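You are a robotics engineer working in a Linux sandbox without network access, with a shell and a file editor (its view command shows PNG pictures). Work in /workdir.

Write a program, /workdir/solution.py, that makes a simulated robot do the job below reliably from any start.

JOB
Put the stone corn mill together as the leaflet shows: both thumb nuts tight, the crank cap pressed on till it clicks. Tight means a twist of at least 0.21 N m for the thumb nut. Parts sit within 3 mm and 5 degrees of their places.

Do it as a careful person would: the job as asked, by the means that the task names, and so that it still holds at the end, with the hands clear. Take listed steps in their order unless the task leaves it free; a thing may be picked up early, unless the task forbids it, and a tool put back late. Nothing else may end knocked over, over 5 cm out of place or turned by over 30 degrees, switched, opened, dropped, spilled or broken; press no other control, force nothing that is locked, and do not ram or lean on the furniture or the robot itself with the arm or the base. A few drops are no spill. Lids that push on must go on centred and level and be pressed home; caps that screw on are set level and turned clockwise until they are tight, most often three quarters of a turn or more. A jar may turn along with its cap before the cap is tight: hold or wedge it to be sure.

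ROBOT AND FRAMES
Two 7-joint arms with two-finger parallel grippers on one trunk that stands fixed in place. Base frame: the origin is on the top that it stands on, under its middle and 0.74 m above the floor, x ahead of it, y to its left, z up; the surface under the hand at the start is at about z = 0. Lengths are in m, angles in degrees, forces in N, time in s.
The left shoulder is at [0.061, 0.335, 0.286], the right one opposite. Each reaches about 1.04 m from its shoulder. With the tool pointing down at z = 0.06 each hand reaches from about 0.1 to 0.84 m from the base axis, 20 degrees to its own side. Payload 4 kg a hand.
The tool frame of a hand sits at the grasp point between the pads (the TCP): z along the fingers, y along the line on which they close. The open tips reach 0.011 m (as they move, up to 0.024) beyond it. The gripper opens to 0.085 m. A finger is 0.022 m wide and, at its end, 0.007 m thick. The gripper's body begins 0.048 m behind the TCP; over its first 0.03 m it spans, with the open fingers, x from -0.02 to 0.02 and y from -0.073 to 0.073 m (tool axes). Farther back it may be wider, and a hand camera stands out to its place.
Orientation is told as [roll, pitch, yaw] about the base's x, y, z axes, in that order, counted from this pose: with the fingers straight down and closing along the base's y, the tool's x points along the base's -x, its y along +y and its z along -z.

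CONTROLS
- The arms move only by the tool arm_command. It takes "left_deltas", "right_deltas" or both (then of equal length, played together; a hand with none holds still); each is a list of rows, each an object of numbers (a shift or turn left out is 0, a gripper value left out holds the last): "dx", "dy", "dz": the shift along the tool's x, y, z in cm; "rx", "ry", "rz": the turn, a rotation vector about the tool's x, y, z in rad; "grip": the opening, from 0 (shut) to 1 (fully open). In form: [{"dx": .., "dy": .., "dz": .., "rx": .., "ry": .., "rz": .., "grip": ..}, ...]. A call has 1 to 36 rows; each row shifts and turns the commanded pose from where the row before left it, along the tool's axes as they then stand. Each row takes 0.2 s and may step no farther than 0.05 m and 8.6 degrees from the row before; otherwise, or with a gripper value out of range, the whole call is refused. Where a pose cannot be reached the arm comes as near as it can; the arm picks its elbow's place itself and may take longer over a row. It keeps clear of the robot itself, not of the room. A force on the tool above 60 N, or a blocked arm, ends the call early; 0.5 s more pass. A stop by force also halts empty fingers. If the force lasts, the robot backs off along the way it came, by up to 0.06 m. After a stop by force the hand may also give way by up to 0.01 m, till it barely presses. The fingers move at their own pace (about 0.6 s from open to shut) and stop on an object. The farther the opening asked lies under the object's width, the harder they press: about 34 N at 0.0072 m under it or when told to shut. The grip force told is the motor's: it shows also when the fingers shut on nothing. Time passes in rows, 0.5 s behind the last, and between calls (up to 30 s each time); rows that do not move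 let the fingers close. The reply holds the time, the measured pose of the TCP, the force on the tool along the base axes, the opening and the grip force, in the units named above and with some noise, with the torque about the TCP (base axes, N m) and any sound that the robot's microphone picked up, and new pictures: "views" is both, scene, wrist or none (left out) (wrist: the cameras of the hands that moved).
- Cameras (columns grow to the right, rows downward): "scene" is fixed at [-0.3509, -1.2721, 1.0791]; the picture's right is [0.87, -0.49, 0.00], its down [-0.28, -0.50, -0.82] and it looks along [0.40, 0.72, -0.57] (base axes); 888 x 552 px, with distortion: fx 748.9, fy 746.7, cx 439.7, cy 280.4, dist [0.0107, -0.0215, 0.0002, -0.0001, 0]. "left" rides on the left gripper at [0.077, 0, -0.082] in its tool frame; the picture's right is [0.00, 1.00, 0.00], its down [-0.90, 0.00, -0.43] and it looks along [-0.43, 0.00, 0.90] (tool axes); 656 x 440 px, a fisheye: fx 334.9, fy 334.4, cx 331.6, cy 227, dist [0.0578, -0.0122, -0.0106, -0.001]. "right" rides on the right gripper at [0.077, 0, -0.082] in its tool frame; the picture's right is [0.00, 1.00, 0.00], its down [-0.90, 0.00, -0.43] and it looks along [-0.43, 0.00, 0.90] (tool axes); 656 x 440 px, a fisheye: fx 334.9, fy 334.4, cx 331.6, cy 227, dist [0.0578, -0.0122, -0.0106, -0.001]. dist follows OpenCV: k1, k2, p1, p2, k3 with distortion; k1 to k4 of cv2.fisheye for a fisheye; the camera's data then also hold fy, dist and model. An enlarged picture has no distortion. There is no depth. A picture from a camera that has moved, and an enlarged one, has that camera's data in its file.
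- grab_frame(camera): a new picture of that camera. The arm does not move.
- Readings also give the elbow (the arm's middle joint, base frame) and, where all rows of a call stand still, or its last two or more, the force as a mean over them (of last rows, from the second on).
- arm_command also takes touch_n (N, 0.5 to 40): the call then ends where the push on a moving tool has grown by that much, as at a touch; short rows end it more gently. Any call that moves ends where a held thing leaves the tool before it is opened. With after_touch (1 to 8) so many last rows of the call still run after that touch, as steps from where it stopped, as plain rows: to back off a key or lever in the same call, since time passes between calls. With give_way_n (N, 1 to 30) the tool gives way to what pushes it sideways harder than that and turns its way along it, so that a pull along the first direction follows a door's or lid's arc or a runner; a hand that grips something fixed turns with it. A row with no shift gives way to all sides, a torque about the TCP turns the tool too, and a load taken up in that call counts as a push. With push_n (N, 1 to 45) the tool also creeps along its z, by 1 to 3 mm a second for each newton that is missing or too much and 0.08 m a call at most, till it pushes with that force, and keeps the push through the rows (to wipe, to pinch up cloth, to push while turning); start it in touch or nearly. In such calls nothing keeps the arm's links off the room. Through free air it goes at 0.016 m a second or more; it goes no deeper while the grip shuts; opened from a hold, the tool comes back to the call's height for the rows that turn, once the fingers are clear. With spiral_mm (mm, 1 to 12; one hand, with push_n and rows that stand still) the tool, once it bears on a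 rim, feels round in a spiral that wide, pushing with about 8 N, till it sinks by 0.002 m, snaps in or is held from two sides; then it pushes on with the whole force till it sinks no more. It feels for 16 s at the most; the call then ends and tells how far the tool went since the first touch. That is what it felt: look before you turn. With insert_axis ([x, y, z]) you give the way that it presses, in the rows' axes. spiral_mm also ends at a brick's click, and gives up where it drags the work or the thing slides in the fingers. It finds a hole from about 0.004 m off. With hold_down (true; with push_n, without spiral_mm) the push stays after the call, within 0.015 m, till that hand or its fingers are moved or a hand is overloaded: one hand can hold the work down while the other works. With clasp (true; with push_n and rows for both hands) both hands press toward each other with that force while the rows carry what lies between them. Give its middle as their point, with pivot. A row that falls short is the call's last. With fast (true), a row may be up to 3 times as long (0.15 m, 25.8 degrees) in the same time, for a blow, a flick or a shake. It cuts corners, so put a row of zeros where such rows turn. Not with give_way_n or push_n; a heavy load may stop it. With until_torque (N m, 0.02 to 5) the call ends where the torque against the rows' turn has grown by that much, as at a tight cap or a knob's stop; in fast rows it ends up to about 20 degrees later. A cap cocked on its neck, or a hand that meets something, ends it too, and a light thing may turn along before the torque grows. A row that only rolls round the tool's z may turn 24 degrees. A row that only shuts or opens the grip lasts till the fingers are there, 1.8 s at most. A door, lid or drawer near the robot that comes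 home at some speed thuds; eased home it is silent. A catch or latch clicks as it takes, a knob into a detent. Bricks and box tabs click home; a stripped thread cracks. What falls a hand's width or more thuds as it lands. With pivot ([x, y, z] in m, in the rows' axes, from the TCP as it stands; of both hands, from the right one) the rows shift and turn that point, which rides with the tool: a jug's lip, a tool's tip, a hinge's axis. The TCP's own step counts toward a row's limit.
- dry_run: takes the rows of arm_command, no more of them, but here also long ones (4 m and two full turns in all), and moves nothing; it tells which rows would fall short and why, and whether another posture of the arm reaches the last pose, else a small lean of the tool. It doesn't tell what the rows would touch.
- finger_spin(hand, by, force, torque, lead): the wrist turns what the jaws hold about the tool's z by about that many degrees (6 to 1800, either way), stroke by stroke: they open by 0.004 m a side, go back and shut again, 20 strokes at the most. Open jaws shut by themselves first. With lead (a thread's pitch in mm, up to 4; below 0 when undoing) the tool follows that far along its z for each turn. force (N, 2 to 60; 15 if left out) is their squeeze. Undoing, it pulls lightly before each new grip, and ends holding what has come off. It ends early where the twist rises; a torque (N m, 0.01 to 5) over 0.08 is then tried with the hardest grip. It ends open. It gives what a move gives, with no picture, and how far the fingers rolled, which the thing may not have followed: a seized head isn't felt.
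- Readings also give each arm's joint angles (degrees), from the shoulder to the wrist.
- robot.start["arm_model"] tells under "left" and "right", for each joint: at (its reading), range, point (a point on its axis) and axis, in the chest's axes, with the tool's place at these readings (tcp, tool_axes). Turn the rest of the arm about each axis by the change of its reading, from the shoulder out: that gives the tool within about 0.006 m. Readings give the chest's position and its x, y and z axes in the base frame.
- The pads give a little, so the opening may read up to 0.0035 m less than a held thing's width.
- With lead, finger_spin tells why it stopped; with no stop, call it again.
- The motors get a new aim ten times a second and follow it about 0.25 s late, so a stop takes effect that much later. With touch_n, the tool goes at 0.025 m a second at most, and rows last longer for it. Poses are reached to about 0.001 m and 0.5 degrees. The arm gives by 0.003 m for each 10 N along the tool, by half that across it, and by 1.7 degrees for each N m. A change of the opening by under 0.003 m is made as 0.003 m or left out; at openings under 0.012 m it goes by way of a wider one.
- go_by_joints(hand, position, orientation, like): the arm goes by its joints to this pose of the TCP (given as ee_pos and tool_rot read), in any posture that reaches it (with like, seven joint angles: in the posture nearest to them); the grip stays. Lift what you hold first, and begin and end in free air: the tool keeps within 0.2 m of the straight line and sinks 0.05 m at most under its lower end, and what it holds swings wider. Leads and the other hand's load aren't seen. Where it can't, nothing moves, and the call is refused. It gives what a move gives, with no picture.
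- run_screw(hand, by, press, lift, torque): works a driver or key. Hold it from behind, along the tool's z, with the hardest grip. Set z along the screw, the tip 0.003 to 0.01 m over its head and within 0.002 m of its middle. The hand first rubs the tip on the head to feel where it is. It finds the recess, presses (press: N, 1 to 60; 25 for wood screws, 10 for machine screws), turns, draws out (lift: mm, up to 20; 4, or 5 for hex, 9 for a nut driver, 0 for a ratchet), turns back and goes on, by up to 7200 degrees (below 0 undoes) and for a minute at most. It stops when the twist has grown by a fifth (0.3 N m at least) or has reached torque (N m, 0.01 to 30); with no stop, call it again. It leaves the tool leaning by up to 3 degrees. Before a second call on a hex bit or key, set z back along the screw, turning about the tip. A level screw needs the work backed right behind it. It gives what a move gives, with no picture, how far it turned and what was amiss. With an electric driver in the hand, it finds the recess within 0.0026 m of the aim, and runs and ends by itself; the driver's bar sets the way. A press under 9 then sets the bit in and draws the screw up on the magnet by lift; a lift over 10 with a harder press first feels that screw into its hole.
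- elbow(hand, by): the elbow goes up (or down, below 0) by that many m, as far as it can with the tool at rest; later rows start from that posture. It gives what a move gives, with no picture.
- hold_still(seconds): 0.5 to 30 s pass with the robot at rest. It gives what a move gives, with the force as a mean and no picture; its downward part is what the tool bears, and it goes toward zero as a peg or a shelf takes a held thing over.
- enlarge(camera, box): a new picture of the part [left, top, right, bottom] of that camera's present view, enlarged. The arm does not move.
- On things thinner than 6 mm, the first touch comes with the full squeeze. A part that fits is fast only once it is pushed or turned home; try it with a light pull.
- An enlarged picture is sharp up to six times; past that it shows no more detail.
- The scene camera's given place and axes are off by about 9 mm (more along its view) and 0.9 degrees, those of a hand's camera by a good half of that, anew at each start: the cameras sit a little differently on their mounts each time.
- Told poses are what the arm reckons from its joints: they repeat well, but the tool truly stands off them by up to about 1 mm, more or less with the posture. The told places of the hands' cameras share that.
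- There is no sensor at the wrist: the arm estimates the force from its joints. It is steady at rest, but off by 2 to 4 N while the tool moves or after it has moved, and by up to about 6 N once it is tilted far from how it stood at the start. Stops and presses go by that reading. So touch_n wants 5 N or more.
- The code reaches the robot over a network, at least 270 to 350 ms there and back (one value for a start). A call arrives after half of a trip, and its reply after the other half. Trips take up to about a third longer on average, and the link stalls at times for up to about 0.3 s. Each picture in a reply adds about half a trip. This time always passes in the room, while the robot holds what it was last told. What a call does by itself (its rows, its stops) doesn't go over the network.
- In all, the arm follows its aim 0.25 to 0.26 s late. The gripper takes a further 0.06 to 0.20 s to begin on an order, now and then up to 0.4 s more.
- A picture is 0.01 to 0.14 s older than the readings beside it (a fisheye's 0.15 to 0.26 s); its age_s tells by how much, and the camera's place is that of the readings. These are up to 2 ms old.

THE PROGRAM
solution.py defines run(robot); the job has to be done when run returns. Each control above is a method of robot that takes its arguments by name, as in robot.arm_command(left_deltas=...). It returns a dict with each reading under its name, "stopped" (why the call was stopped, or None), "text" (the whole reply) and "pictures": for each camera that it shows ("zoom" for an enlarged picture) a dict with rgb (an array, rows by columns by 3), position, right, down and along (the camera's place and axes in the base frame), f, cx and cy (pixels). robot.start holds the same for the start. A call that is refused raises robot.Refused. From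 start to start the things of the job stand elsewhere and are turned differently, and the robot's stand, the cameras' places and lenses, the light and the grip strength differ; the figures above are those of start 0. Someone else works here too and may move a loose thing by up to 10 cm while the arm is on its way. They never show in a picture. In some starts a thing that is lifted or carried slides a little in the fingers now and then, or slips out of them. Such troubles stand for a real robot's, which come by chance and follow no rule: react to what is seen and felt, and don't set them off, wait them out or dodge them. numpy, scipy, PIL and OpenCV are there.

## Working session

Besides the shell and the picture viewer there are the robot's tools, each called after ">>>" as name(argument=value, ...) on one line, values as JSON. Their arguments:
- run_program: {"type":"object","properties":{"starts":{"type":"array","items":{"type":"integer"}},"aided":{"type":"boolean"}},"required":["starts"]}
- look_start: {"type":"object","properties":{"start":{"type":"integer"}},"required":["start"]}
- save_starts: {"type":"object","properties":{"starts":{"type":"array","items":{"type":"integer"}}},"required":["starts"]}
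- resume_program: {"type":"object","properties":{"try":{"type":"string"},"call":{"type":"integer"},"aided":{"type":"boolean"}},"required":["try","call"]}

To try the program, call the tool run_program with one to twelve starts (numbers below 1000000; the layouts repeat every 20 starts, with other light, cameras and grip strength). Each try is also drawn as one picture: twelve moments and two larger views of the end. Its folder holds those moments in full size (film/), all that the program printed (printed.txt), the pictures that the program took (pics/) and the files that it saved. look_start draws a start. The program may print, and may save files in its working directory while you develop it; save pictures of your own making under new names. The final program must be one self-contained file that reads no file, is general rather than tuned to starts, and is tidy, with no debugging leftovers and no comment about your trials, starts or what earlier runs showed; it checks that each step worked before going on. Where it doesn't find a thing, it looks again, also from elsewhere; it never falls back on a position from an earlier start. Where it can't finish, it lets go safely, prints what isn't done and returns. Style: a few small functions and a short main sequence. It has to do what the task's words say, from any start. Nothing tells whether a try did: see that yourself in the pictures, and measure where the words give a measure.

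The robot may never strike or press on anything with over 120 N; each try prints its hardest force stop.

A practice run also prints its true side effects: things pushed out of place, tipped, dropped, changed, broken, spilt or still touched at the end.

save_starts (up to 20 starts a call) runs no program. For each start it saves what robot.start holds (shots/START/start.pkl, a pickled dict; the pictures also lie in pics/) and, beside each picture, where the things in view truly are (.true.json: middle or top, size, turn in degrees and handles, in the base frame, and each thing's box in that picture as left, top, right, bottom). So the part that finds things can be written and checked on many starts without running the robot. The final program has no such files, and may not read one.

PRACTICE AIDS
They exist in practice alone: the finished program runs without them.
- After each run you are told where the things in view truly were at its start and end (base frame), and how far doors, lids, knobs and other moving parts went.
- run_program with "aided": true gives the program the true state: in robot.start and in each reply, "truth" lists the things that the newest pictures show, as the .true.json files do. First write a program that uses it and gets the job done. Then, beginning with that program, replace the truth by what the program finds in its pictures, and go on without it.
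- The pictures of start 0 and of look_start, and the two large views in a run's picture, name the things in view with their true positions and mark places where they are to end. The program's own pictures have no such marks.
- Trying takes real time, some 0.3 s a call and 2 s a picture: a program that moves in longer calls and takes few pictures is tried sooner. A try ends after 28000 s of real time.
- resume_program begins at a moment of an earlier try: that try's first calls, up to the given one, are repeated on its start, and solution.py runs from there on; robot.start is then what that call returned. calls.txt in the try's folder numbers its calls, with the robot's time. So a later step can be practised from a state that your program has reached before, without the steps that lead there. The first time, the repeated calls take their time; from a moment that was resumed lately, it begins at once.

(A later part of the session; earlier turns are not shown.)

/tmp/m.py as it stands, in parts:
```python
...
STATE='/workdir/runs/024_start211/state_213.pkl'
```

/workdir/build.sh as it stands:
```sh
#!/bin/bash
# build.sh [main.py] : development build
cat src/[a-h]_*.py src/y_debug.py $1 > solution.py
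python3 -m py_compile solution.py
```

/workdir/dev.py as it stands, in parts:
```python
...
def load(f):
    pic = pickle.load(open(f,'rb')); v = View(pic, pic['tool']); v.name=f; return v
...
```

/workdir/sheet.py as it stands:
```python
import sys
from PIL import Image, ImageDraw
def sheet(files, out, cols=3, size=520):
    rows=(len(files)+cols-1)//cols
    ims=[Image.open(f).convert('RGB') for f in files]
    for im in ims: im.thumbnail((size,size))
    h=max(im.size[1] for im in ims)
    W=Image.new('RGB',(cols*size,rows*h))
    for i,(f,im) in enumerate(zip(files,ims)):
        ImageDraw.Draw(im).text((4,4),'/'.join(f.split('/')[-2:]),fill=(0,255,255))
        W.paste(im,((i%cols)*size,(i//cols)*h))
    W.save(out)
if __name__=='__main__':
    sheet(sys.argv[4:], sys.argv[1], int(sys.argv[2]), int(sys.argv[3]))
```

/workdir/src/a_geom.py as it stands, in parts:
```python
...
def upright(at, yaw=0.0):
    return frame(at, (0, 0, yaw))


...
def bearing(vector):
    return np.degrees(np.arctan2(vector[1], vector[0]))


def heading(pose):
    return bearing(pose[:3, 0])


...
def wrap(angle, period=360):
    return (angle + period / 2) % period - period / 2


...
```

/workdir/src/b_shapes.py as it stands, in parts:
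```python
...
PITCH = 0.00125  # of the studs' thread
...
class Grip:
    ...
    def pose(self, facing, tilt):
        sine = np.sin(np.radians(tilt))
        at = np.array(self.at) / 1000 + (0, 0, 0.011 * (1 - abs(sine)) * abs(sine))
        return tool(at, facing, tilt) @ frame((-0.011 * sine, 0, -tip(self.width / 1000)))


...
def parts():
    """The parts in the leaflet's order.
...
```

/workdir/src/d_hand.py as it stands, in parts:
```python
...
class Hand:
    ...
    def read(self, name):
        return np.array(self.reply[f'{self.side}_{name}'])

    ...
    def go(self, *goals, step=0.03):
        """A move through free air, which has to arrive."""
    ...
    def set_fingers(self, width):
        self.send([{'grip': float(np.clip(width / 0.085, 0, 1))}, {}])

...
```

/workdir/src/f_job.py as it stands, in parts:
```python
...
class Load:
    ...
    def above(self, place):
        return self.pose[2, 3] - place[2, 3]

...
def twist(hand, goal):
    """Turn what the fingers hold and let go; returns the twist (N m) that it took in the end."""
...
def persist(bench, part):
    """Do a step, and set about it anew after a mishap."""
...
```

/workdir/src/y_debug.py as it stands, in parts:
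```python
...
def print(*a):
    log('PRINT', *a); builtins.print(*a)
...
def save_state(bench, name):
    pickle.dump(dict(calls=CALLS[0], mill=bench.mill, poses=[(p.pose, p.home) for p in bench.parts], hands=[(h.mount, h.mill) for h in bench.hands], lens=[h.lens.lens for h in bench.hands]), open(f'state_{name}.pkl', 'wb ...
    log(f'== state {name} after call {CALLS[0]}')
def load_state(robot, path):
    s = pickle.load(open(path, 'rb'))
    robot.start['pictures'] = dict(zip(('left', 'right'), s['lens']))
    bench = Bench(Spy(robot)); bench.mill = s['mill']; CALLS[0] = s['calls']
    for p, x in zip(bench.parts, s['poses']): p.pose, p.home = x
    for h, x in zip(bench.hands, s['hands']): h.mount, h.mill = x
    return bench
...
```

>>> resume_program(try="024_start211", call=273, aided=true)

```text
start 211: the program ran to its end; ended at 974 s after 141 calls; force stops 1, the hardest at 60 N; side effects: none; picture: runs/027_start211/film.png
truly, at the start (base frame, m): masa pan middle [0.442, 0.305, 0.027], turned -90.0 degrees; mill spindle middle [0.482, 0.175, 0.097], turned -90.0 degrees; lower millstone middle [0.25, 0.352, 0.029], turned 145.0 degrees; upper millstone middle [0.277, 0.19, 0.03], turned -90.0 degrees; feed worm middle [0.525, 0.202, 0.041], turned 5.0 degrees; spacer sleeve middle [0.293, -0.284, 0.03], turned 116.0 degrees; spacer sleeve middle [0.226, -0.075, 0.03], turned -38.0 degrees; mill hopper middle [0.462, -0.252, 0.035], turned -90.0 degrees; mill crank middle [0.322, -0.181, 0.034], turned 26.0 degrees; thumb nut middle [0.31, -0.332, 0.021], turned -30.0 degrees; thumb nut middle [0.247, -0.281, 0.021], turned 170.0 degrees; crank cap middle [0.228, -0.185, 0.02], turned 91.0 degrees; mill foot middle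 [0.372, 0.01, 0.078], turned -90.0 degrees; white parts board middle [0.372, 0.01, 0.024], turned -90.0 degrees; mill leaflet middle [0.653, 0.016, 0.133], turned -91.0 degrees
truly, at the end (base frame, m): masa pan middle [0.373, 0.009, 0.045], turned -135.0 degrees; mill spindle middle [0.373, 0.01, 0.115], turned -89.0 degrees; lower millstone middle [0.373, 0.01, 0.083], turned 161.0 degrees; upper millstone middle [0.373, 0.01, 0.104], turned -75.0 degrees; feed worm middle [0.373, 0.01, 0.129], turned -39.0 degrees; spacer sleeve middle [0.372, -0.086, 0.104], turned 132.0 degrees; spacer sleeve middle [0.372, 0.106, 0.104], turned -8.0 degrees; mill hopper middle [0.372, 0.01, 0.145], turned -90.0 degrees; mill crank middle [0.322, -0.181, 0.034], turned 26.0 degrees; thumb nut middle [0.31, -0.332, 0.021], turned -30.0 degrees; thumb nut middle [0.372, 0.106, 0.144], turned -160.0 degrees; crank cap middle [0.228, -0.185, 0.02], turned 91.0 degrees; mill foot middle [0.372, 0.01, 0.078], turned -90.0 degrees; white parts board middle [0.372, 0.01, 0.024], turned -90.0 degrees; mill leaflet middle [0.653, 0.016, 0.133], turned -91.0 degrees; red salsa jar middle [0.252, -0.485, 0.036], turned -100.0 degrees
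noise .5 [0.11, 0.11, 0.11, 0.1, 0.11, 0.11, 0.1, 0.1] noise 4 [0.1, 0.09, 0.09, 0.09, 0.09, 0.1] grip 17.0 359.0; 
20 48.5 359.0 0.06 0.0 15.8; 40 28.5 359.0 0.1 0.0 16.1; 45 23.5 359.0 0.11 0.0 16.2; 50 18.4 359.0 0.1 0.0 16.3; 55 13.4 359.0 0.15 0.0 16.3; 60 8.5 359.0 0.13 0.0 16.1; 65 3.5 359.0 0.09 0.0 15.9; 70 -1.5 359.0 0.05 0.0 15.4; 73 -4.4 359.0 0.14 0.0 16.4; 76 -7.5 359.0 0.21 0.0 16.3; 79 -10.7 359.0 0.19 0.0 16.2; 82 -13.4 359.0 0.13 0.0 15.4; 85 -16.6 359.0 0.01 0.0 16.2; 88 -19.7 359.0 -0.02 0.0 16.5; 91 -22.5 359.0 0.05 0.0 15.8; 94 -25.6 359.0 0.11 0.0 15.9; 97 -28.5 359.0 -0.03 0.0 15.5; 100 -31.6 359.0 0.03 0.0 16.4; 103 -34.8 359.0 0.0 0.0 16.4; 106 -37.6 359.0 0.18 0.0 16.3; 109 -40.8 359.0 0.1 0.0 17.0; 112 -43.6 359.0 0.19 0.0 16.2; 115 -46.7 359.0 0.1 0.0 16.7; 118 -49.9 359.0 0.11 0.0 16.2; 121 -52.7 359.0 0.09 0.0 16.7; 124 -55.7 359.0 0.25 0.0 16.2; 127 -58.8 359.0 0.15 0.0 16.4; 130 -61.6 359.0 0.16 0.0 16.8; 133 -64.9 359.0 0.16 0.0 16.1; 136 -68.0 359.0 0.09 0.0 16.0; 139 -70.9 359.0 0.04 0.0 16.4; 142 -73.7 359.0 0.15 0.0 16.4; 145 -76.8 359.0 0.02 0.0 16.3; 148 -80.0 359.0 0.08 0.0 15.8; 151 -82.8 359.0 0.09 0.0 16.3; 154 -85.8 359.0 0.19 0.0 16.2; 157 -88.9 359.0 0.04 0.0 15.9; 160 -91.9 359.0 0.01 0.0 16.6; 
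open 0.01 359.0; back 0.08 359.0; ['hardest press of base, trunk or arm so far: 32 N', 'stops so far: 2, the hardest at 60 N', 'fingers rolled: 0.0', 'strokes: 0', 'stopped: the jaws are shut, and hold nothing'] 359.0
['hardest press of base, trunk or arm so far: 32 N', 'stops so far: 2, the hardest at 60 N', 'fingers rolled: 0.0', 'strokes: 0', 'stopped: the jaws are shut, and hold nothing'] 359.0
['hardest press of base, trunk or arm so far: 32 N', 'stops so far: 2, the hardest at 60 N', 'fingers rolled: 0.0', 'strokes: 0', 'stopped: the jaws are shut, and hold nothing'] 359.0
```

```bash
cd /workdir && cat > m9.py <<'EOF'
P = lambda *a: builtins.print(*a, end='; ')
def tighten(load, seat):
    hand, middle = load.hand, bearing(seat[:3, 3] - load.hand.shoulder)
    robot, side = hand.robot, hand.side
    def yaw():
        ts = [t for t in robot.grab_frame(camera=side)['truth'] if t['name'] == 'thumb nut']
        return min(ts, key=lambda t: norm(t['centre'] - hand.pose[:3, 3]))['yaw']
    y0 = yaw()
    nut = lambda: (y0 - yaw()) % 360
    def holding(gap, turn):
        return seat @ upright((0, 0, max(gap, 0)), middle + turn - heading(seat @ inv(load.held))) @ inv(load.held)
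    gap = load.above(seat); load.bench.load = None
    P('grip', hand.read('grip_force'))
    total = 0
    while True:
        start = wrap(heading(hand.pose) - middle)
        end = max(-90, start - (6 * 360 - 15 - total))
        torque = twist(hand, holding(gap - PITCH * (start - end) / 360, end))
        gap -= PITCH * (start - wrap(heading(hand.pose) - middle)) / 360
        total += wrap(nut() - total - (start - end)) + start - end
        P(total, round(torque, 2))
        hand.go(holding(gap, 90)); hand.set_fingers(0)
        if total > 6 * 360 - 20: break
    builtins.print(); save_state(load.bench, 'seat')
    for by in [3] * 30:
        robot.arm_command(**{side + '_deltas': [{'rz': float(np.radians(by))}]})
        hand.reply = robot.hold_still(seconds=0.6)
        P(round(heading(hand.pose)), nut(), hand.read('moment')[2], round(hand.read('width') * 1000, 1), hand.read('grip_force'))
    builtins.print()
    robot.arm_command(**{side + '_deltas': [{'grip': 0.43}, {}]}); P('open', nut())
    robot.arm_command(**{side + '_deltas': [{'rz': float(np.radians(-20))}] * 3}); P('back', nut())
    for k in range(3):
        r = robot.finger_spin(hand=side, by=60, force=60, torque=0.5, lead=1.25)
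        builtins.print([l for l in r['text'].split('\n') if not l.startswith(('left', 'right', 'chest', 'clock'))], nut())
    raise SystemError
def run(robot):
    b = load_state(robot, STATE)
    try: persist(b, b.parts[8])
    except SystemError: pass
EOF
(cat m9.py; echo "STATE='/workdir/runs/024_start211/state_183.pkl'") > /tmp/m.py; ./build.sh /tmp/m.py
```

```text
(no output)
```

>>> resume_program(try="024_start211", call=183, aided=true)

```text
start 211: the program crashed; ended at 741 s after 116 calls; force stops 0; side effects: none; picture: runs/028_start211/film.png
truly, at the start (base frame, m): masa pan middle [0.442, 0.305, 0.027], turned -90.0 degrees; mill spindle middle [0.482, 0.175, 0.097], turned -90.0 degrees; lower millstone middle [0.25, 0.352, 0.029], turned 145.0 degrees; upper millstone middle [0.277, 0.19, 0.03], turned -90.0 degrees; feed worm middle [0.525, 0.202, 0.041], turned 5.0 degrees; spacer sleeve middle [0.293, -0.284, 0.03], turned 116.0 degrees; spacer sleeve middle [0.226, -0.075, 0.03], turned -38.0 degrees; mill hopper middle [0.462, -0.252, 0.035], turned -90.0 degrees; mill crank middle [0.322, -0.181, 0.034], turned 26.0 degrees; thumb nut middle [0.31, -0.332, 0.021], turned -30.0 degrees; thumb nut middle [0.247, -0.281, 0.021], turned 170.0 degrees; crank cap middle [0.228, -0.185, 0.02], turned 91.0 degrees; mill foot middle [0.372, 0.01, 0.078], turned -90.0 degrees; white parts board middle [0.372, 0.01, 0.024], turned -90.0 degrees; mill leaflet middle [0.653, 0.016, 0.133], turned -91.0 degrees
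truly, at the end (base frame, m): masa pan middle [0.373, 0.009, 0.045], turned -135.0 degrees; mill spindle middle [0.372, 0.01, 0.115], turned -87.0 degrees; lower millstone middle [0.249, 0.352, 0.029], turned 146.0 degrees; upper millstone middle [0.277, 0.19, 0.03], turned -90.0 degrees; feed worm middle [0.525, 0.202, 0.041], turned 5.0 degrees; spacer sleeve middle [0.372, -0.086, 0.104], turned 133.0 degrees; spacer sleeve middle [0.226, -0.075, 0.03], turned -38.0 degrees; mill hopper middle [0.371, 0.012, 0.134], turned -90.0 degrees; mill crank middle [0.322, -0.181, 0.034], turned 26.0 degrees; thumb nut middle [0.31, -0.332, 0.021], turned -30.0 degrees; thumb nut middle [0.241, -0.286, 0.025], turned 121.0 degrees; crank cap middle [0.228, -0.185, 0.02], turned 91.0 degrees; red salsa jar middle [0.252, -0.485, 0.036], turned -100.0 degrees; green salsa jar middle [0.272, -0.575, 0.036], turned -98.0 degrees; mill foot middle [0.372, 0.01, 0.078], turned -90.0 degrees; white parts board middle [0.372, 0.01, 0.024], turned -90.0 degrees
the part slipped out of the fingers
the part slipped out of the fingers
the thumb nut is not in the fingers
the thumb nut is not where it was
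the thumb nut is not where it was
Traceback (most recent call last):
  File "solution.py", line 1197, in run
    try: persist(b, b.parts[8])
         ~~~~~~~^^^^^^^^^^^^^^^
  File "solution.py", line 1054, in persist
    raise Trouble(f'gave up on the {part.name}')
<run_path>.Trouble: gave up on the thumb nut
```

```bash
cd /workdir && cat > solution.py <<'EOF'
def run(robot):
    r = robot.arm_command(left_deltas=[{'grip': 0}, {}, {}], right_deltas=[{'grip': 0}, {}, {}])
    r = robot.hold_still(seconds=1)
    print('GRIP', r['left_grip_force'], r['right_grip_force'], r['left_width'], r['right_width'])
EOF
```

```text
(no output)
```

>>> run_program(starts=[102,107,111,205,108,211], aided=true)

```text
start 102: the program ran to its end; ended at 4 s after 2 calls; force stops 0; side effects: none; picture: runs/029_start102/film.png
truly, at the start (base frame, m): masa pan middle [0.469, 0.311, 0.027], turned -137.0 degrees; mill spindle middle [0.482, 0.125, 0.097], turned -90.0 degrees; lower millstone middle [0.278, 0.312, 0.029], turned -173.0 degrees; upper millstone middle [0.277, 0.14, 0.03], turned -90.0 degrees; feed worm middle [0.372, -0.199, 0.041], turned -10.0 degrees; spacer sleeve middle [0.291, -0.309, 0.03], turned 37.0 degrees; spacer sleeve middle [0.453, -0.262, 0.03], turned -4.0 degrees; mill hopper middle [0.493, -0.357, 0.035], turned 0.0 degrees; mill crank middle [0.262, -0.382, 0.034], turned -149.0 degrees; thumb nut middle [0.254, -0.05, 0.021], turned -77.0 degrees; thumb nut middle [0.267, -0.161, 0.021], turned 177.0 degrees; crank cap middle [0.223, -0.138, 0.02], turned 92.0 degrees; mill foot middle [0.372, -0.04, 0.078], turned -90.0 degrees; white parts board middle [0.372, -0.04, 0.024], turned -90.0 degrees; mill leaflet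 middle [0.676, -0.061, 0.133], turned -89.0 degrees
truly, at the end (base frame, m): masa pan middle [0.469, 0.311, 0.027], turned -137.0 degrees; mill spindle middle [0.482, 0.125, 0.097], turned -90.0 degrees; lower millstone middle [0.278, 0.312, 0.029], turned -173.0 degrees; upper millstone middle [0.277, 0.14, 0.03], turned -90.0 degrees; feed worm middle [0.372, -0.199, 0.041], turned -10.0 degrees; spacer sleeve middle [0.291, -0.309, 0.03], turned 37.0 degrees; spacer sleeve middle [0.453, -0.262, 0.03], turned -4.0 degrees; mill hopper middle [0.493, -0.357, 0.035], turned 0.0 degrees; mill crank middle [0.262, -0.382, 0.034], turned -149.0 degrees; thumb nut middle [0.254, -0.05, 0.021], turned -77.0 degrees; thumb nut middle [0.267, -0.161, 0.021], turned 177.0 degrees; crank cap middle [0.223, -0.138, 0.02], turned 92.0 degrees; mill foot middle [0.372, -0.04, 0.078], turned -90.0 degrees; white parts board middle [0.372, -0.04, 0.024], turned -90.0 degrees; mill leaflet middle [0.676, -0.061, 0.133], turned -89.0 degrees
GRIP 15.9 16.1 0.0 0.0

start 107: the program ran to its end; ended at 4 s after 2 calls; force stops 0; side effects: none; picture: runs/029_start107/film.png
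truly, at the start (base frame, m): masa pan middle [0.442, 0.255, 0.027], turned -90.0 degrees; mill spindle middle [0.482, 0.125, 0.097], turned -90.0 degrees; lower millstone middle [0.227, 0.318, 0.029], turned -26.0 degrees; upper millstone middle [0.248, 0.178, 0.03], turned -84.0 degrees; feed worm middle [0.526, -0.008, 0.041], turned -65.0 degrees; spacer sleeve middle [0.353, 0.122, 0.03], turned -28.0 degrees; spacer sleeve middle [0.227, -0.026, 0.03], turned -51.0 degrees; mill hopper middle [0.45, -0.405, 0.035], turned -85.0 degrees; mill crank middle [0.404, -0.249, 0.034], turned 13.0 degrees; thumb nut middle [0.289, -0.279, 0.021], turned 162.0 degrees; thumb nut middle [0.223, -0.356, 0.021], turned 2.0 degrees; crank cap middle [0.27, -0.36, 0.02], turned 52.0 degrees; mill foot middle [0.372, -0.04, 0.078], turned -90.0 degrees; mill leaflet middle [0.665, -0.046, 0.133], turned -93.0 degrees; white parts board middle [0.372, -0.04, 0.024], turned -90.0 degrees
truly, at the end (base frame, m): masa pan middle [0.442, 0.255, 0.027], turned -90.0 degrees; mill spindle middle [0.482, 0.125, 0.097], turned -90.0 degrees; lower millstone middle [0.227, 0.318, 0.029], turned -26.0 degrees; upper millstone middle [0.248, 0.178, 0.03], turned -84.0 degrees; feed worm middle [0.526, -0.008, 0.041], turned -65.0 degrees; spacer sleeve middle [0.353, 0.122, 0.03], turned -28.0 degrees; spacer sleeve middle [0.227, -0.026, 0.03], turned -51.0 degrees; mill hopper middle [0.45, -0.405, 0.035], turned -85.0 degrees; mill crank middle [0.404, -0.249, 0.034], turned 13.0 degrees; thumb nut middle [0.289, -0.279, 0.021], turned 162.0 degrees; thumb nut middle [0.223, -0.356, 0.021], turned 2.0 degrees; crank cap middle [0.27, -0.36, 0.02], turned 52.0 degrees; mill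 foot middle [0.372, -0.04, 0.078], turned -90.0 degrees; mill leaflet middle [0.665, -0.046, 0.133], turned -93.0 degrees; white parts board middle [0.372, -0.04, 0.024], turned -90.0 degrees
GRIP 16.8 15.0 0.0 0.0

start 111: the program ran to its end; ended at 4 s after 2 calls; force stops 0; side effects: none; picture: runs/029_start111/film.png
truly, at the start (base frame, m): masa pan middle [0.442, 0.305, 0.027], turned -90.0 degrees; mill spindle middle [0.482, 0.175, 0.097], turned -90.0 degrees; lower millstone middle [0.25, 0.352, 0.029], turned 145.0 degrees; upper millstone middle [0.277, 0.19, 0.03], turned -90.0 degrees; feed worm middle [0.525, 0.202, 0.041], turned 5.0 degrees; spacer sleeve middle [0.293, -0.284, 0.03], turned 116.0 degrees; spacer sleeve middle [0.226, -0.075, 0.03], turned -38.0 degrees; mill hopper middle [0.462, -0.252, 0.035], turned -90.0 degrees; mill crank middle [0.322, -0.181, 0.034], turned 26.0 degrees; thumb nut middle [0.31, -0.332, 0.021], turned -30.0 degrees; thumb nut middle [0.247, -0.281, 0.021], turned 170.0 degrees; crank cap middle [0.228, -0.185, 0.02], turned 91.0 degrees; mill foot middle [0.372, 0.01, 0.078], turned -90.0 degrees; white parts board middle [0.372, 0.01, 0.024], turned -90.0 degrees; mill leaflet middle [0.653, 0.016, 0.133], turned -91.0 degrees
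truly, at the end (base frame, m): masa pan middle [0.442, 0.305, 0.027], turned -90.0 degrees; mill spindle middle [0.482, 0.175, 0.097], turned -90.0 degrees; lower millstone middle [0.25, 0.352, 0.029], turned 145.0 degrees; upper millstone middle [0.277, 0.19, 0.03], turned -90.0 degrees; feed worm middle [0.525, 0.202, 0.041], turned 5.0 degrees; spacer sleeve middle [0.293, -0.284, 0.03], turned 116.0 degrees; spacer sleeve middle [0.226, -0.075, 0.03], turned -38.0 degrees; mill hopper middle [0.462, -0.252, 0.035], turned -90.0 degrees; mill crank middle [0.322, -0.181, 0.034], turned 26.0 degrees; thumb nut middle [0.31, -0.332, 0.021], turned -30.0 degrees; thumb nut middle [0.247, -0.281, 0.021], turned 170.0 degrees; crank cap middle [0.228, -0.185, 0.02], turned 91.0 degrees; mill foot middle [0.372, 0.01, 0.078], turned -90.0 degrees; white parts board middle [0.372, 0.01, 0.024], turned -90.0 degrees; mill leaflet middle [0.653, 0.016, 0.133], turned -91.0 degrees
GRIP 22.0 23.6 0.0 0.0

start 205: the program ran to its end; ended at 4 s after 2 calls; force stops 0; side effects: none; picture: runs/029_start205/film.png
truly, at the start (base frame, m): masa pan middle [0.509, 0.295, 0.027], turned 109.0 degrees; mill spindle middle [0.482, 0.125, 0.097], turned -90.0 degrees; lower millstone middle [0.269, 0.309, 0.029], turned 14.0 degrees; upper millstone middle [0.277, 0.14, 0.03], turned -90.0 degrees; feed worm middle [0.51, -0.022, 0.041], turned 129.0 degrees; spacer sleeve middle [0.251, -0.407, 0.03], turned 176.0 degrees; spacer sleeve middle [0.232, -0.236, 0.03], turned -15.0 degrees; mill hopper middle [0.485, -0.366, 0.035], turned -151.0 degrees; mill crank middle [0.332, -0.297, 0.034], turned -90.0 degrees; thumb nut middle [0.276,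 -0.329, 0.021], turned -138.0 degrees; thumb nut middle [0.31, -0.391, 0.021], turned -16.0 degrees; crank cap middle [0.257, 0.03, 0.02], turned -41.0 degrees; mill leaflet middle [0.662, -0.04, 0.133], turned -90.0 degrees; mill foot middle [0.372, -0.04, 0.078], turned -90.0 degrees; white parts board middle [0.372, -0.04, 0.024], turned -90.0 degrees
truly, at the end (base frame, m): masa pan middle [0.509, 0.295, 0.027], turned 109.0 degrees; mill spindle middle [0.482, 0.125, 0.097], turned -90.0 degrees; lower millstone middle [0.269, 0.309, 0.029], turned 14.0 degrees; upper millstone middle [0.277, 0.14, 0.03], turned -90.0 degrees; feed worm middle [0.51, -0.022, 0.041], turned 129.0 degrees; spacer sleeve middle [0.251, -0.407, 0.03], turned 176.0 degrees; spacer sleeve middle [0.232, -0.236, 0.03], turned -15.0 degrees; mill hopper middle [0.485, -0.366, 0.035], turned -151.0 degrees; mill crank middle [0.332, -0.297, 0.034], turned -90.0 degrees; thumb nut middle [0.276, -0.329, 0.021], turned -138.0 degrees; thumb nut middle [0.31, -0.391, 0.021], turned -16.0 degrees; crank cap middle [0.257, 0.03, 0.02], turned -41.0 degrees; mill leaflet middle [0.662, -0.04, 0.133], turned -90.0 degrees; mill foot middle [0.372, -0.04, 0.078], turned -90.0 degrees; white parts board middle [0.372, -0.04, 0.024], turned -90.0 degrees
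GRIP 30.8 30.0 0.0 0.0

start 108: the program ran to its end; ended at 4 s after 2 calls; force stops 0; side effects: none; picture: runs/029_start108/film.png
truly, at the start (base frame, m): masa pan middle [0.381, 0.248, 0.027], turned -85.0 degrees; mill spindle middle [0.432, 0.075, 0.097], turned -90.0 degrees; lower millstone middle [0.21, 0.271, 0.029], turned -108.0 degrees; upper millstone middle [0.179, 0.028, 0.03], turned -174.0 degrees; feed worm middle [0.432, -0.162, 0.041], turned -30.0 degrees; spacer sleeve middle [0.186, -0.09, 0.03], turned -15.0 degrees; spacer sleeve middle [0.256, -0.36, 0.03], turned -43.0 degrees; mill hopper middle [0.412, -0.352, 0.035], turned -90.0 degrees; mill crank middle [0.274, -0.445, 0.034], turned 147.0 degrees; thumb nut middle [0.319, -0.313, 0.021], turned 99.0 degrees; thumb nut middle [0.178, -0.414, 0.021], turned 47.0 degrees; crank cap middle [0.203, -0.236, 0.02], turned -118.0 degrees; mill leaflet middle [0.617, -0.121, 0.133], turned -91.0 degrees; mill foot middle [0.322, -0.09, 0.078], turned -90.0 degrees; white parts board middle [0.322, -0.09, 0.024], turned -90.0 degrees; red salsa jar middle [0.202, -0.585, 0.036], turned -100.0 degrees
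truly, at the end (base frame, m): masa pan middle [0.381, 0.248, 0.027], turned -85.0 degrees; mill spindle middle [0.432, 0.075, 0.097], turned -90.0 degrees; lower millstone middle [0.21, 0.271, 0.029], turned -108.0 degrees; upper millstone middle [0.179, 0.028, 0.03], turned -174.0 degrees; feed worm middle [0.432, -0.162, 0.041], turned -30.0 degrees; spacer sleeve middle [0.186, -0.09, 0.03], turned -15.0 degrees; spacer sleeve middle [0.256, -0.36, 0.03], turned -43.0 degrees; mill hopper middle [0.412, -0.352, 0.035], turned -90.0 degrees; mill crank middle [0.274, -0.445, 0.034], turned 147.0 degrees; thumb nut middle [0.319, -0.313, 0.021], turned 99.0 degrees; thumb nut middle [0.178, -0.414, 0.021], turned 47.0 degrees; crank cap middle [0.203, -0.236, 0.02], turned -118.0 degrees; mill leaflet middle [0.617, -0.121, 0.133], turned -91.0 degrees; mill foot middle [0.322, -0.09, 0.078], turned -90.0 degrees; white parts board middle [0.322, -0.09, 0.024], turned -90.0 degrees; red salsa jar middle [0.202, -0.585, 0.036], turned -100.0 degrees
GRIP 30.4 29.6 0.0 0.0

start 211: the program ran to its end; ended at 4 s after 2 calls; force stops 0; side effects: none; picture: runs/029_start211/film.png
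truly, at the start (base frame, m): masa pan middle [0.442, 0.305, 0.027], turned -90.0 degrees; mill spindle middle [0.482, 0.175, 0.097], turned -90.0 degrees; lower millstone middle [0.25, 0.352, 0.029], turned 145.0 degrees; upper millstone middle [0.277, 0.19, 0.03], turned -90.0 degrees; feed worm middle [0.525, 0.202, 0.041], turned 5.0 degrees; spacer sleeve middle [0.293, -0.284, 0.03], turned 116.0 degrees; spacer sleeve middle [0.226, -0.075, 0.03], turned -38.0 degrees; mill hopper middle [0.462, -0.252, 0.035], turned -90.0 degrees; mill crank middle [0.322, -0.181, 0.034], turned 26.0 degrees; thumb nut middle [0.31, -0.332, 0.021], turned -30.0 degrees; thumb nut middle [0.247, -0.281, 0.021], turned 170.0 degrees; crank cap middle [0.228, -0.185, 0.02], turned 91.0 degrees; mill foot middle [0.372, 0.01, 0.078], turned -90.0 degrees; white parts board middle [0.372, 0.01, 0.024], turned -90.0 degrees; mill leaflet middle [0.653, 0.016, 0.133], turned -91.0 degrees
truly, at the end (base frame, m): masa pan middle [0.442, 0.305, 0.027], turned -90.0 degrees; mill spindle middle [0.482, 0.175, 0.097], turned -90.0 degrees; lower millstone middle [0.25, 0.352, 0.029], turned 145.0 degrees; upper millstone middle [0.277, 0.19, 0.03], turned -90.0 degrees; feed worm middle [0.525, 0.202, 0.041], turned 5.0 degrees; spacer sleeve middle [0.293, -0.284, 0.03], turned 116.0 degrees; spacer sleeve middle [0.226, -0.075, 0.03], turned -38.0 degrees; mill hopper middle [0.462, -0.252, 0.035], turned -90.0 degrees; mill crank middle [0.322, -0.181, 0.034], turned 26.0 degrees; thumb nut middle [0.31, -0.332, 0.021], turned -30.0 degrees; thumb nut middle [0.247, -0.281, 0.021], turned 170.0 degrees; crank cap middle [0.228, -0.185, 0.02], turned 91.0 degrees; mill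 foot middle [0.372, 0.01, 0.078], turned -90.0 degrees; white parts board middle [0.372, 0.01, 0.024], turned -90.0 degrees; mill leaflet middle [0.653, 0.016, 0.133], turned -91.0 degrees
GRIP 16.0 16.6 0.0 0.0
```

```bash
cd /workdir && cat slips.sh; ./slips.sh 020 | cut -c1-250; grep -A1 '===== thumb' runs/020_start102/log.txt; (cat m9.py; echo "STATE='/workdir/runs/020_start102/state_XXX.pkl'") > /tmp/m.py; ls runs/020_start102/state*
```

```text
#!/bin/bash
for f in runs/$1*/log.txt; do awk -v f=$f '/===== [a-z]/ && !/recover/{p=$2" "$3} /left the tool/{match($0,/row [0-9]+/); r=substr($0,RSTART,RLENGTH); match($0,/p\[[^]]*\]/); print substr(f,6,12), p, r, substr($0,RSTART,RLENGTH)} /^PRINT/ && !/slipped|assembled/{print substr(f,6,12), $0} /^NOW/{print "      ", $0} /in hand/{ if (match($0,/in hand [0-9.]+ \[[^]]*\]/)) { s=substr($0,RSTART,RLENGTH); n=split(s,a,/[][,]/); if (a[4]>3 || a[4]<-3) {match($0,/true-seen \[[^]]*\] tilt [0-9]*/); print substr(f,6,12), p, "SLID", s, substr($0,RSTART,RLENGTH)}}}' $f; done
020_start100 lower stone row 17 p[359.8, 31.2, 278.3]
       NOW lower millstone [0.091, 0.003, 0.032] yaw -99.0 tilt 143
       NOW upper millstone [0.277, 0.14, 0.03] yaw -90.0 tilt 0
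020_start100 PRINT the lower stone is not where it was
       NOW lower millstone [0.098, 0.002, 0.02] yaw -85.0 tilt 162
       NOW upper millstone [0.277, 0.14, 0.03] yaw -90.0 tilt 0
020_start100 PRINT the lower stone is not where it was
       NOW lower millstone [0.098, 0.002, 0.02] yaw -83.0 tilt 164
       NOW upper millstone [0.277, 0.14, 0.03] yaw -90.0 tilt 0
020_start100 PRINT the lower stone is not where it was
       NOW lower millstone [0.098, 0.002, 0.019] yaw -81.0 tilt 168
       NOW upper millstone [0.277, 0.14, 0.03] yaw -90.0 tilt 0
020_start100 PRINT the lower stone is not where it was
020_start100 PRINT gave up on the lower stone
020_start100 PRINT not fitted: lower stone, upper stone, worm, sleeve, sleeve, hopper, thumb nut, thumb nut, crank, cap
020_start101 spindle  SLID in hand 0.74 [-0.8, -0.08, 40.73] true-seen [0.6, 1.3, 40.2] tilt 0
020_start101 crank  SLID in hand 0.62 [-2.31, 0.08, 3.97] true-seen [1.4, -0.4, 3.6] tilt 0
020_start103 lower stone SLID in hand 0.8 [2.53, 0.04, 3.79] true-seen [0.1, -0.2, -0.4] tilt 0
020_start103 thumb nut row 14 p[345.0, -125.7, 259.1]
       NOW thumb nut [0.292, -0.355, 0.021] yaw -92.0 tilt 0
       NOW thumb nut [0.351, -0.162, 0.021] yaw 30.0 tilt 0
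020_start103 thumb nut row 11 p[345.9, -244.4, 204.2]
       NOW thumb nut [0.352, -0.281, 0.021] yaw -89.0 tilt 0
       NOW thumb nut [0.322, 0.106, 0.136] yaw -5.0 tilt 0
020_start106 spindle  SLID in hand 0.76 [0.6, -0.16, 29.02] true-seen [-0.7, 0.1, 28.6] tilt 0
020_start106 cap  row 12 p[368.4, -367.3, 53.4]
       NOW crank cap [0.325, -0.353, 0.02] yaw -129.0 tilt 0
020_start107 lower stone SLID in hand 0.8 [2.57, 0.08, 3.89] true-seen [0.5, 0.6, -0.2] tilt 1
020_start107 worm  row 4 p[524.9, -7.9, 192.3]
       NOW feed worm [0.561, -0.013, 0.028] yaw -78.0 tilt 51
020_start107 PRINT the worm is not where it was
       NOW feed worm [0.561, -0.013, 0.028] yaw -78.0 tilt 51
020_start107 PRINT the worm is not where it was
       NOW feed worm [0.561, -0.013, 0.028] yaw -78.0 tilt 51
020_start107 PRINT the worm is not where it was
       NOW feed worm [0.561, -0.013, 0.028] yaw -78.0 tilt 51
020_start107 PRINT the worm is not where it was
020_start107 PRINT gave up on the worm
020_start107 PRINT not fitted: worm, sleeve, sleeve, hopper, thumb nut, thumb nut, crank, cap
020_start108 PRINT the lower stone is not in the fingers
       NOW lower millstone [0.217, 0.207, 0.029] yaw -106.0 tilt 0
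       NOW upper millstone [0.179, 0.028, 0.03] yaw -174.0 tilt 0
020_start110 pan  row 6 p[442.2, 255.4, 228.5]
       NOW masa pan [0.442, 0.255, 0.027] yaw -91.0 tilt 0
020_start110 spindle  SLID in hand 0.75 [-1.35, 0.06, 47.22] true-seen [1.7, -0.6, 46.9] tilt 0
020_start110 lower stone row 4 p[283.9, 281.1, 174.2]
       NOW lower millstone [0.278, 0.275, 0.029] yaw -90.0 tilt 0
       NOW upper millstone [0.277, 0.14, 0.03] yaw -90.0 tilt 0
020_start110 thumb nut row 4 p[225.8, -186.7, 62.6]
       NOW thumb nut [0.372, 0.056, 0.136] yaw 2.0 tilt 0
       NOW thumb nut [0.225, -0.188, 0.021] yaw 95.0 tilt 0
020_start111 spindle  SLID in hand 0.87 [-0.47, -0.22, 19.09] true-seen [0.1, -0.2, 1.4] tilt 0
    ===== thumb nut
== state 171 after call 171
--
    ===== thumb nut
== state 301 after call 301
runs/020_start102/state_113.pkl
runs/020_start102/state_129.pkl
runs/020_start102/state_143.pkl
runs/020_start102/state_157.pkl
runs/020_start102/state_171.pkl
runs/020_start102/state_301.pkl
runs/020_start102/state_373.pkl
runs/020_start102/state_405.pkl
runs/020_start102/state_53.pkl
runs/020_start102/state_68.pkl
runs/020_start102/state_82.pkl
runs/020_start102/state_98.pkl
```

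```bash
cd /workdir && (cat m9.py; echo "STATE='/workdir/runs/020_start102/state_171.pkl'") > /tmp/m.py; ./build.sh /tmp/m.py
```

```text
(no output)
```

>>> resume_program(try="020_start102", call=171, aided=true)

```text
start 102: the program ran to its end; ended at 753 s after 178 calls; force stops 0; side effects: none; picture: runs/030_start102/film.png
truly, at the start (base frame, m): masa pan middle [0.469, 0.311, 0.027], turned -137.0 degrees; mill spindle middle [0.482, 0.125, 0.097], turned -90.0 degrees; lower millstone middle [0.278, 0.312, 0.029], turned -173.0 degrees; upper millstone middle [0.277, 0.14, 0.03], turned -90.0 degrees; feed worm middle [0.372, -0.199, 0.041], turned -10.0 degrees; spacer sleeve middle [0.291, -0.309, 0.03], turned 37.0 degrees; spacer sleeve middle [0.453, -0.262, 0.03], turned -4.0 degrees; mill hopper middle [0.493, -0.357, 0.035], turned 0.0 degrees; mill crank middle [0.262, -0.382, 0.034], turned -149.0 degrees; thumb nut middle [0.254, -0.05, 0.021], turned -77.0 degrees; thumb nut middle [0.267, -0.161, 0.021], turned 177.0 degrees; crank cap middle [0.223, -0.138, 0.02], turned 92.0 degrees; mill foot middle [0.372, -0.04, 0.078], turned -90.0 degrees; white parts board middle [0.372, -0.04, 0.024], turned -90.0 degrees; mill leaflet middle [0.676, -0.061, 0.133], turned -89.0 degrees
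truly, at the end (base frame, m): masa pan middle [0.372, -0.04, 0.045], turned 178.0 degrees; mill spindle middle [0.373, -0.04, 0.115], turned -96.0 degrees; lower millstone middle [0.373, -0.04, 0.083], turned -158.0 degrees; upper millstone middle [0.374, -0.04, 0.104], turned -75.0 degrees; feed worm middle [0.374, -0.04, 0.129], turned 5.0 degrees; spacer sleeve middle [0.372, -0.136, 0.104], turned 66.0 degrees; spacer sleeve middle [0.372, 0.056, 0.104], turned 85.0 degrees; mill hopper middle [0.372, -0.04, 0.145], turned 90.0 degrees; mill crank middle [0.262, -0.382, 0.034], turned -149.0 degrees; thumb nut middle [0.372, 0.056, 0.136], turned -21.0 degrees; thumb nut middle [0.267, -0.161, 0.021], turned 177.0 degrees; crank cap middle [0.223, -0.138, 0.02], turned 92.0 degrees; mill foot middle [0.372, -0.04, 0.078], turned -90.0 degrees; white parts board middle [0.372, -0.04, 0.024], turned -90.0 degrees; mill leaflet middle [0.676, -0.061, 0.133], turned -89.0 degrees; red salsa jar middle [0.252, -0.535, 0.036], turned -100.0 degrees
grip 20.5; 71.0 -0.01; 251.0 0.02; 431.0 0.06; 611.0 0.0; 790.0 -0.01; 970.0 0.05; 1150.0 0.02; 1330.0 -0.01; 1510.0 0.04; 1689.0 -0.05; 1869.0 0.02; 2049.0 -0.04; 2145.0 -0.04; 
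46 348.0 0.23 26.8 19.7; 43 350.0 0.22 26.8 19.7; 40 354.0 0.22 26.4 20.4; 37 356.0 0.22 26.4 20.1; 34 0.0 0.19 26.4 19.5; 31 2.0 0.11 26.4 19.5; 28 5.0 0.15 26.4 19.4; 25 8.0 0.17 26.4 19.5; 22 11.0 0.31 26.8 19.9; 19 13.0 0.19 26.8 19.5; 16 15.0 0.32 26.8 19.2; 13 16.0 0.45 27.2 19.5; 10 16.0 0.39 27.6 19.4; 7 16.0 0.35 27.6 20.1; 4 16.0 0.32 28.0 19.9; 1 16.0 0.36 28.0 19.4; -2 16.0 0.27 28.0 19.4; -5 16.0 0.19 28.0 19.6; -8 16.0 0.09 27.6 19.7; -11 16.0 0.14 27.6 20.0; -14 16.0 0.2 27.2 20.0; -17 16.0 0.16 26.8 19.8; -20 16.0 0.33 26.8 19.4; -23 17.0 0.34 27.2 19.7; -26 17.0 0.22 27.2 19.4; -29 17.0 0.24 27.6 19.9; -32 17.0 0.34 27.6 19.4; -35 17.0 0.3 28.0 19.3; -38 17.0 0.29 28.0 19.7; -41 17.0 0.04 28.0 19.8; 
open 17.0; back 17.0; ['fingers rolled: 60.0', 'strokes: 1'] 17.0
['fingers rolled: 60.0', 'strokes: 1'] 18.0
['fingers rolled: 60.0', 'strokes: 1'] 18.0
```

```bash
cd /workdir && tail -3 runs/030_start102/calls.txt; cat > m10.py <<'EOF'
P = lambda *a: builtins.print(*a, end='; ')
def run(robot):
    b = load_state(robot, '/workdir/runs/030_start102/state_seat.pkl')
    side = 'left' if abs(robot.start['left_ee_pos'][2] - 0.16) < 0.02 else 'right'
    hand = b.hands[side == 'right']
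    def nut():
        r = robot.grab_frame(camera=side)
        ts = [t for t in r['truth'] if t['name'] == 'thumb nut']
        return (-3 - min(ts, key=lambda t: norm(t['centre'] - hand.pose[:3, 3]))['yaw']) % 360
    def cmd(rows, **k):
        hand.reply = r = robot.arm_command(**{side + '_deltas': rows}, **k); return r['stopped']
    rz = lambda d: {'rz': float(np.radians(d))}
    P(side, heading(hand.pose), hand.read('joint angles'), nut())
    pic = robot.enlarge(camera=side, box=[230, 200, 430, 400])
    def back(to=60):
        cmd([{'grip': 0.43}, {}]); d = wrap(to - heading(hand.pose)); cmd([rz(-d / 8)] * 8); cmd([{'grip': 0}, {}])
    for name, rows, k in [('8', [rz(8)] * 12, {}), ('8', [rz(8)] * 12, {}), ('16', [rz(16)] * 6, {}), ('16', [rz(16)] * 6, {}), ('23', [rz(23)] * 4, {}), ('23', [rz(23)] * 4, {}), ('23', [rz(23)] * 4, {}), ('f48', [rz(48)] * 2, {'fast': True}), ('f48', [rz(48)] * 2, {'fast': True}), ('f70', [rz(70)] * 2, {'fast': True}), ('f70', [rz(70)] * 2, {'fast': True})]:
        back()
        try: s = cmd(rows, **k)
        except robot.Refused as e: s = str(e)[:100]
        P(name, s, nut(), hand.read('moment')[2], hand.reply.get('heard'))
    cmd([{'grip': 0.6}, {}]); cmd([{'dz': -2}]); robot.enlarge(camera=side, box=[260, 200, 400, 340])
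EOF
./build.sh m10.py
```

```text
347 745.3 s grab_frame
348 752.7 s finger_spin
349 753.0 s grab_frame
```

>>> resume_program(try="030_start102", call=349, aided=true)

```text
start 102: the program ran to its end; ended at 831 s after 60 calls; force stops 0; side effects: none; picture: runs/031_start102/film.png
truly, at the start (base frame, m): masa pan middle [0.469, 0.311, 0.027], turned -137.0 degrees; mill spindle middle [0.482, 0.125, 0.097], turned -90.0 degrees; lower millstone middle [0.278, 0.312, 0.029], turned -173.0 degrees; upper millstone middle [0.277, 0.14, 0.03], turned -90.0 degrees; feed worm middle [0.372, -0.199, 0.041], turned -10.0 degrees; spacer sleeve middle [0.291, -0.309, 0.03], turned 37.0 degrees; spacer sleeve middle [0.453, -0.262, 0.03], turned -4.0 degrees; mill hopper middle [0.493, -0.357, 0.035], turned 0.0 degrees; mill crank middle [0.262, -0.382, 0.034], turned -149.0 degrees; thumb nut middle [0.254, -0.05, 0.021], turned -77.0 degrees; thumb nut middle [0.267, -0.161, 0.021], turned 177.0 degrees; crank cap middle [0.223, -0.138, 0.02], turned 92.0 degrees; mill foot middle [0.372, -0.04, 0.078], turned -90.0 degrees; white parts board middle [0.372, -0.04, 0.024], turned -90.0 degrees; mill leaflet middle [0.676, -0.061, 0.133], turned -89.0 degrees
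truly, at the end (base frame, m): masa pan middle [0.371, -0.04, 0.045], turned 178.0 degrees; mill spindle middle [0.373, -0.04, 0.115], turned -96.0 degrees; lower millstone middle [0.373, -0.04, 0.083], turned -158.0 degrees; upper millstone middle [0.373, -0.04, 0.104], turned -75.0 degrees; feed worm middle [0.373, -0.04, 0.129], turned 5.0 degrees; spacer sleeve middle [0.372, -0.136, 0.104], turned 67.0 degrees; spacer sleeve middle [0.371, 0.056, 0.104], turned 86.0 degrees; mill hopper middle [0.372, -0.04, 0.145], turned 90.0 degrees; mill crank middle [0.262, -0.382, 0.034], turned -149.0 degrees; thumb nut middle [0.372, 0.056, 0.136], turned -21.0 degrees; thumb nut middle [0.267, -0.161, 0.021], turned 177.0 degrees; crank cap middle [0.223, -0.138, 0.02], turned 92.0 degrees; mill foot middle [0.372, -0.04, 0.078], turned -90.0 degrees; white parts board middle [0.372, -0.04, 0.024], turned -90.0 degrees; mill leaflet middle [0.676, -0.061, 0.133], turned -89.0 degrees; red salsa jar middle [0.252, -0.535, 0.036], turned -100.0 degrees
left -161.5 [ 14.2  29.9 -38.6 104.5  22.6  53.3  98.7] 18.0; 8 None 18.0 0.17 None; 8 None 18.0 0.15 None; 16 None 18.0 0.15 None; 16 None 18.0 0.14 None; 23 None 18.0 0.13 None; 23 None 18.0 0.15 None; 23 None 18.0 0.15 None; f48 row 1 steps farther than a row can; nothing moved 18.0 0.17 None; f48 row 1 steps farther than a row can; nothing moved 18.0 0.17 None; f70 row 1 steps farther than a row can; nothing moved 18.0 0.14 None; f70 row 1 steps farther than a row can; nothing moved 18.0 0.16 None;
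```

```bash
cd /workdir && python3 - <<'EOF'
s=open('m10.py').read()
s=s.replace("d = wrap(to - heading(hand.pose)); cmd([rz(-d / 8)] * 8)","d = (to - heading(hand.pose)) % 360; cmd([rz(-d / 12)] * 12)")
s=s.replace("('f48', [rz(48)] * 2, {'fast': True}), ('f48', [rz(48)] * 2, {'fast': True}), ('f70', [rz(70)] * 2, {'fast': True}), ('f70', [rz(70)] * 2, {'fast': True})","('f25', [rz(25.5)] * 4, {'fast': True}), ('f25', [rz(25.5)] * 4, {'fast': True})")
s=s.replace("P(name, s, nut(),","P(name, s, round(heading(hand.pose)), nut(),")
open('m10.py','w').write(s)
EOF
./build.sh m10.py; ls runs/031_start102/pics | tail -3
```

```text
455_left.png
458_zoom.json
458_zoom.png
```

>>> resume_program(try="030_start102", call=349, aided=true)

```text
start 102: the program ran to its end; ended at 840 s after 50 calls; force stops 0; side effects: none; picture: runs/032_start102/film.png
truly, at the start (base frame, m): masa pan middle [0.469, 0.311, 0.027], turned -137.0 degrees; mill spindle middle [0.482, 0.125, 0.097], turned -90.0 degrees; lower millstone middle [0.278, 0.312, 0.029], turned -173.0 degrees; upper millstone middle [0.277, 0.14, 0.03], turned -90.0 degrees; feed worm middle [0.372, -0.199, 0.041], turned -10.0 degrees; spacer sleeve middle [0.291, -0.309, 0.03], turned 37.0 degrees; spacer sleeve middle [0.453, -0.262, 0.03], turned -4.0 degrees; mill hopper middle [0.493, -0.357, 0.035], turned 0.0 degrees; mill crank middle [0.262, -0.382, 0.034], turned -149.0 degrees; thumb nut middle [0.254, -0.05, 0.021], turned -77.0 degrees; thumb nut middle [0.267, -0.161, 0.021], turned 177.0 degrees; crank cap middle [0.223, -0.138, 0.02], turned 92.0 degrees; mill foot middle [0.372, -0.04, 0.078], turned -90.0 degrees; white parts board middle [0.372, -0.04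, 0.024], turned -90.0 degrees; mill leaflet middle [0.676, -0.061, 0.133], turned -89.0 degrees
truly, at the end (base frame, m): masa pan middle [0.372, -0.04, 0.045], turned 178.0 degrees; mill spindle middle [0.373, -0.04, 0.115], turned -96.0 degrees; lower millstone middle [0.373, -0.04, 0.083], turned -158.0 degrees; upper millstone middle [0.374, -0.04, 0.104], turned -75.0 degrees; feed worm middle [0.374, -0.04, 0.129], turned 5.0 degrees; spacer sleeve middle [0.372, -0.136, 0.104], turned 66.0 degrees; spacer sleeve middle [0.372, 0.056, 0.104], turned 85.0 degrees; mill hopper middle [0.372, -0.04, 0.145], turned 90.0 degrees; mill crank middle [0.262, -0.382, 0.034], turned -149.0 degrees; thumb nut middle [0.372, 0.056, 0.136], turned -22.0 degrees; thumb nut middle [0.267, -0.161, 0.021], turned 177.0 degrees; crank cap middle [0.223, -0.138, 0.02], turned 92.0 degrees; mill foot middle [0.372, -0.04, 0.078], turned -90.0 degrees; white parts board middle [0.372, -0.04, 0.024], turned -90.0 degrees; mill leaflet middle [0.676, -0.061, 0.133], turned -89.0 degrees; red salsa jar middle [0.252, -0.535, 0.036], turned -100.0 degrees
left -161.5 [ 14.2  29.9 -38.6 104.5  22.6  53.3  98.7] 18.0; 8 None -36 18.0 0.35 None; 8 None -36 18.0 0.21 None; 16 None -36 19.0 0.22 None; 16 None -36 19.0 0.3 None; 23 None -32 19.0 0.27 None; 23 None -32 19.0 0.25 None; 23 None -32 19.0 0.31 None; f25 None -42 19.0 0.25 None; f25 None -42 19.0 0.31 None;
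```

```bash
cd /workdir && ls runs/032_start102/pics | grep zoom.png | tail -2; python3 sheet.py v/n.png 2 600 $(ls runs/032_start102/pics/*zoom.png | tail -2)
```

```text
399_zoom.png
449_zoom.png
```

View /workdir/v/n.png

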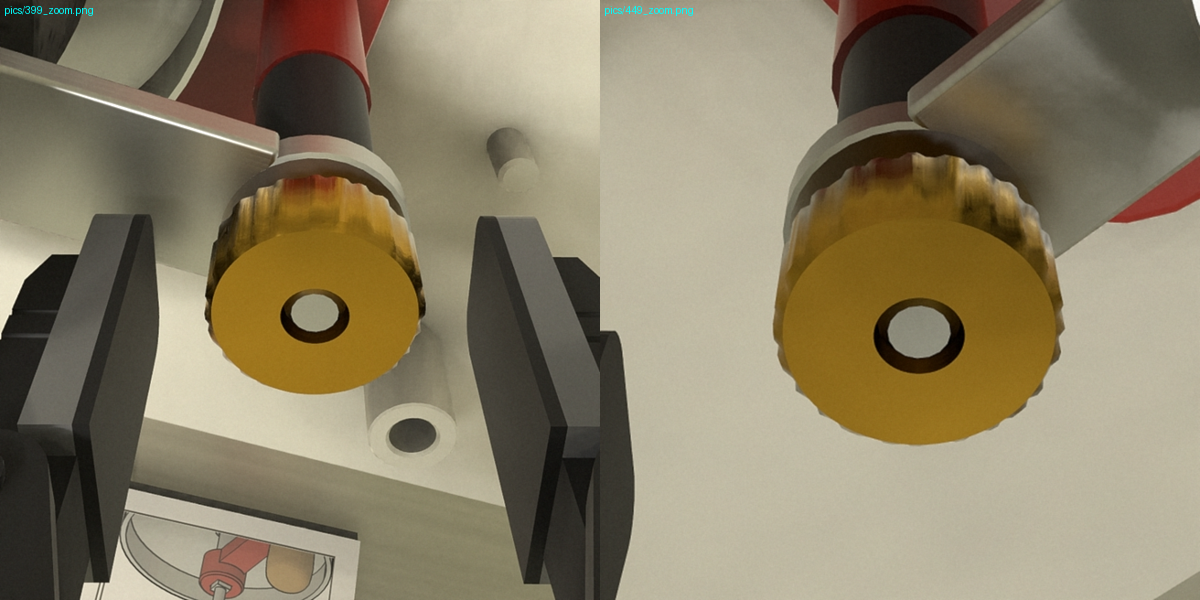

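```bash
cd /workdir && cat > m10.py <<'EOF'
P = lambda *a: builtins.print(*a, end='; ')
def run(robot):
    b = load_state(robot, '/workdir/runs/030_start102/state_seat.pkl')
    side = 'left'
    hand = b.hands[side == 'right']
    def nut():
        r = robot.grab_frame(camera=side)
        ts = [t for t in r['truth'] if t['name'] == 'thumb nut']
        return (-3 - min(ts, key=lambda t: norm(t['centre'] - hand.pose[:3, 3]))['yaw']) % 360
    def cmd(rows, **k):
        hand.reply = r = robot.arm_command(**{side + '_deltas': rows}, **k); return r['stopped']
    rz = lambda d, **k: {'rz': float(np.radians(d)), **k}
    def back(to=60, w=0.43):
        cmd([{'grip': w}, {}]); d = (to - heading(hand.pose)) % 360; cmd([rz(-d / 12)] * 12)
    P(nut(), 'plain')
    for k in range(6):
        back(60 - 6 * k); cmd([{'grip': 0}, {}]); cmd([rz(7.5)] * 6); P(nut())
    P('slow')
    for k in range(2):
        back(60 - 6 * k); cmd([{'grip': 0}, {}]); cmd([rz(2)] * 36); P(nut())
    for w in (0.43, 0.55):
        P('closing while turning', w)
        for k in range(8):
            back(60 - 4.5 * k, w); cmd([rz(7.5, grip=0)] * 8); P(nut())
    P('fast closing')
    for k in range(8):
        back(60 - 4.5 * k, 0.5); cmd([rz(20, grip=0)] * 5); P(nut())
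EOF
./build.sh m10.py
```

```text
(no output)
```

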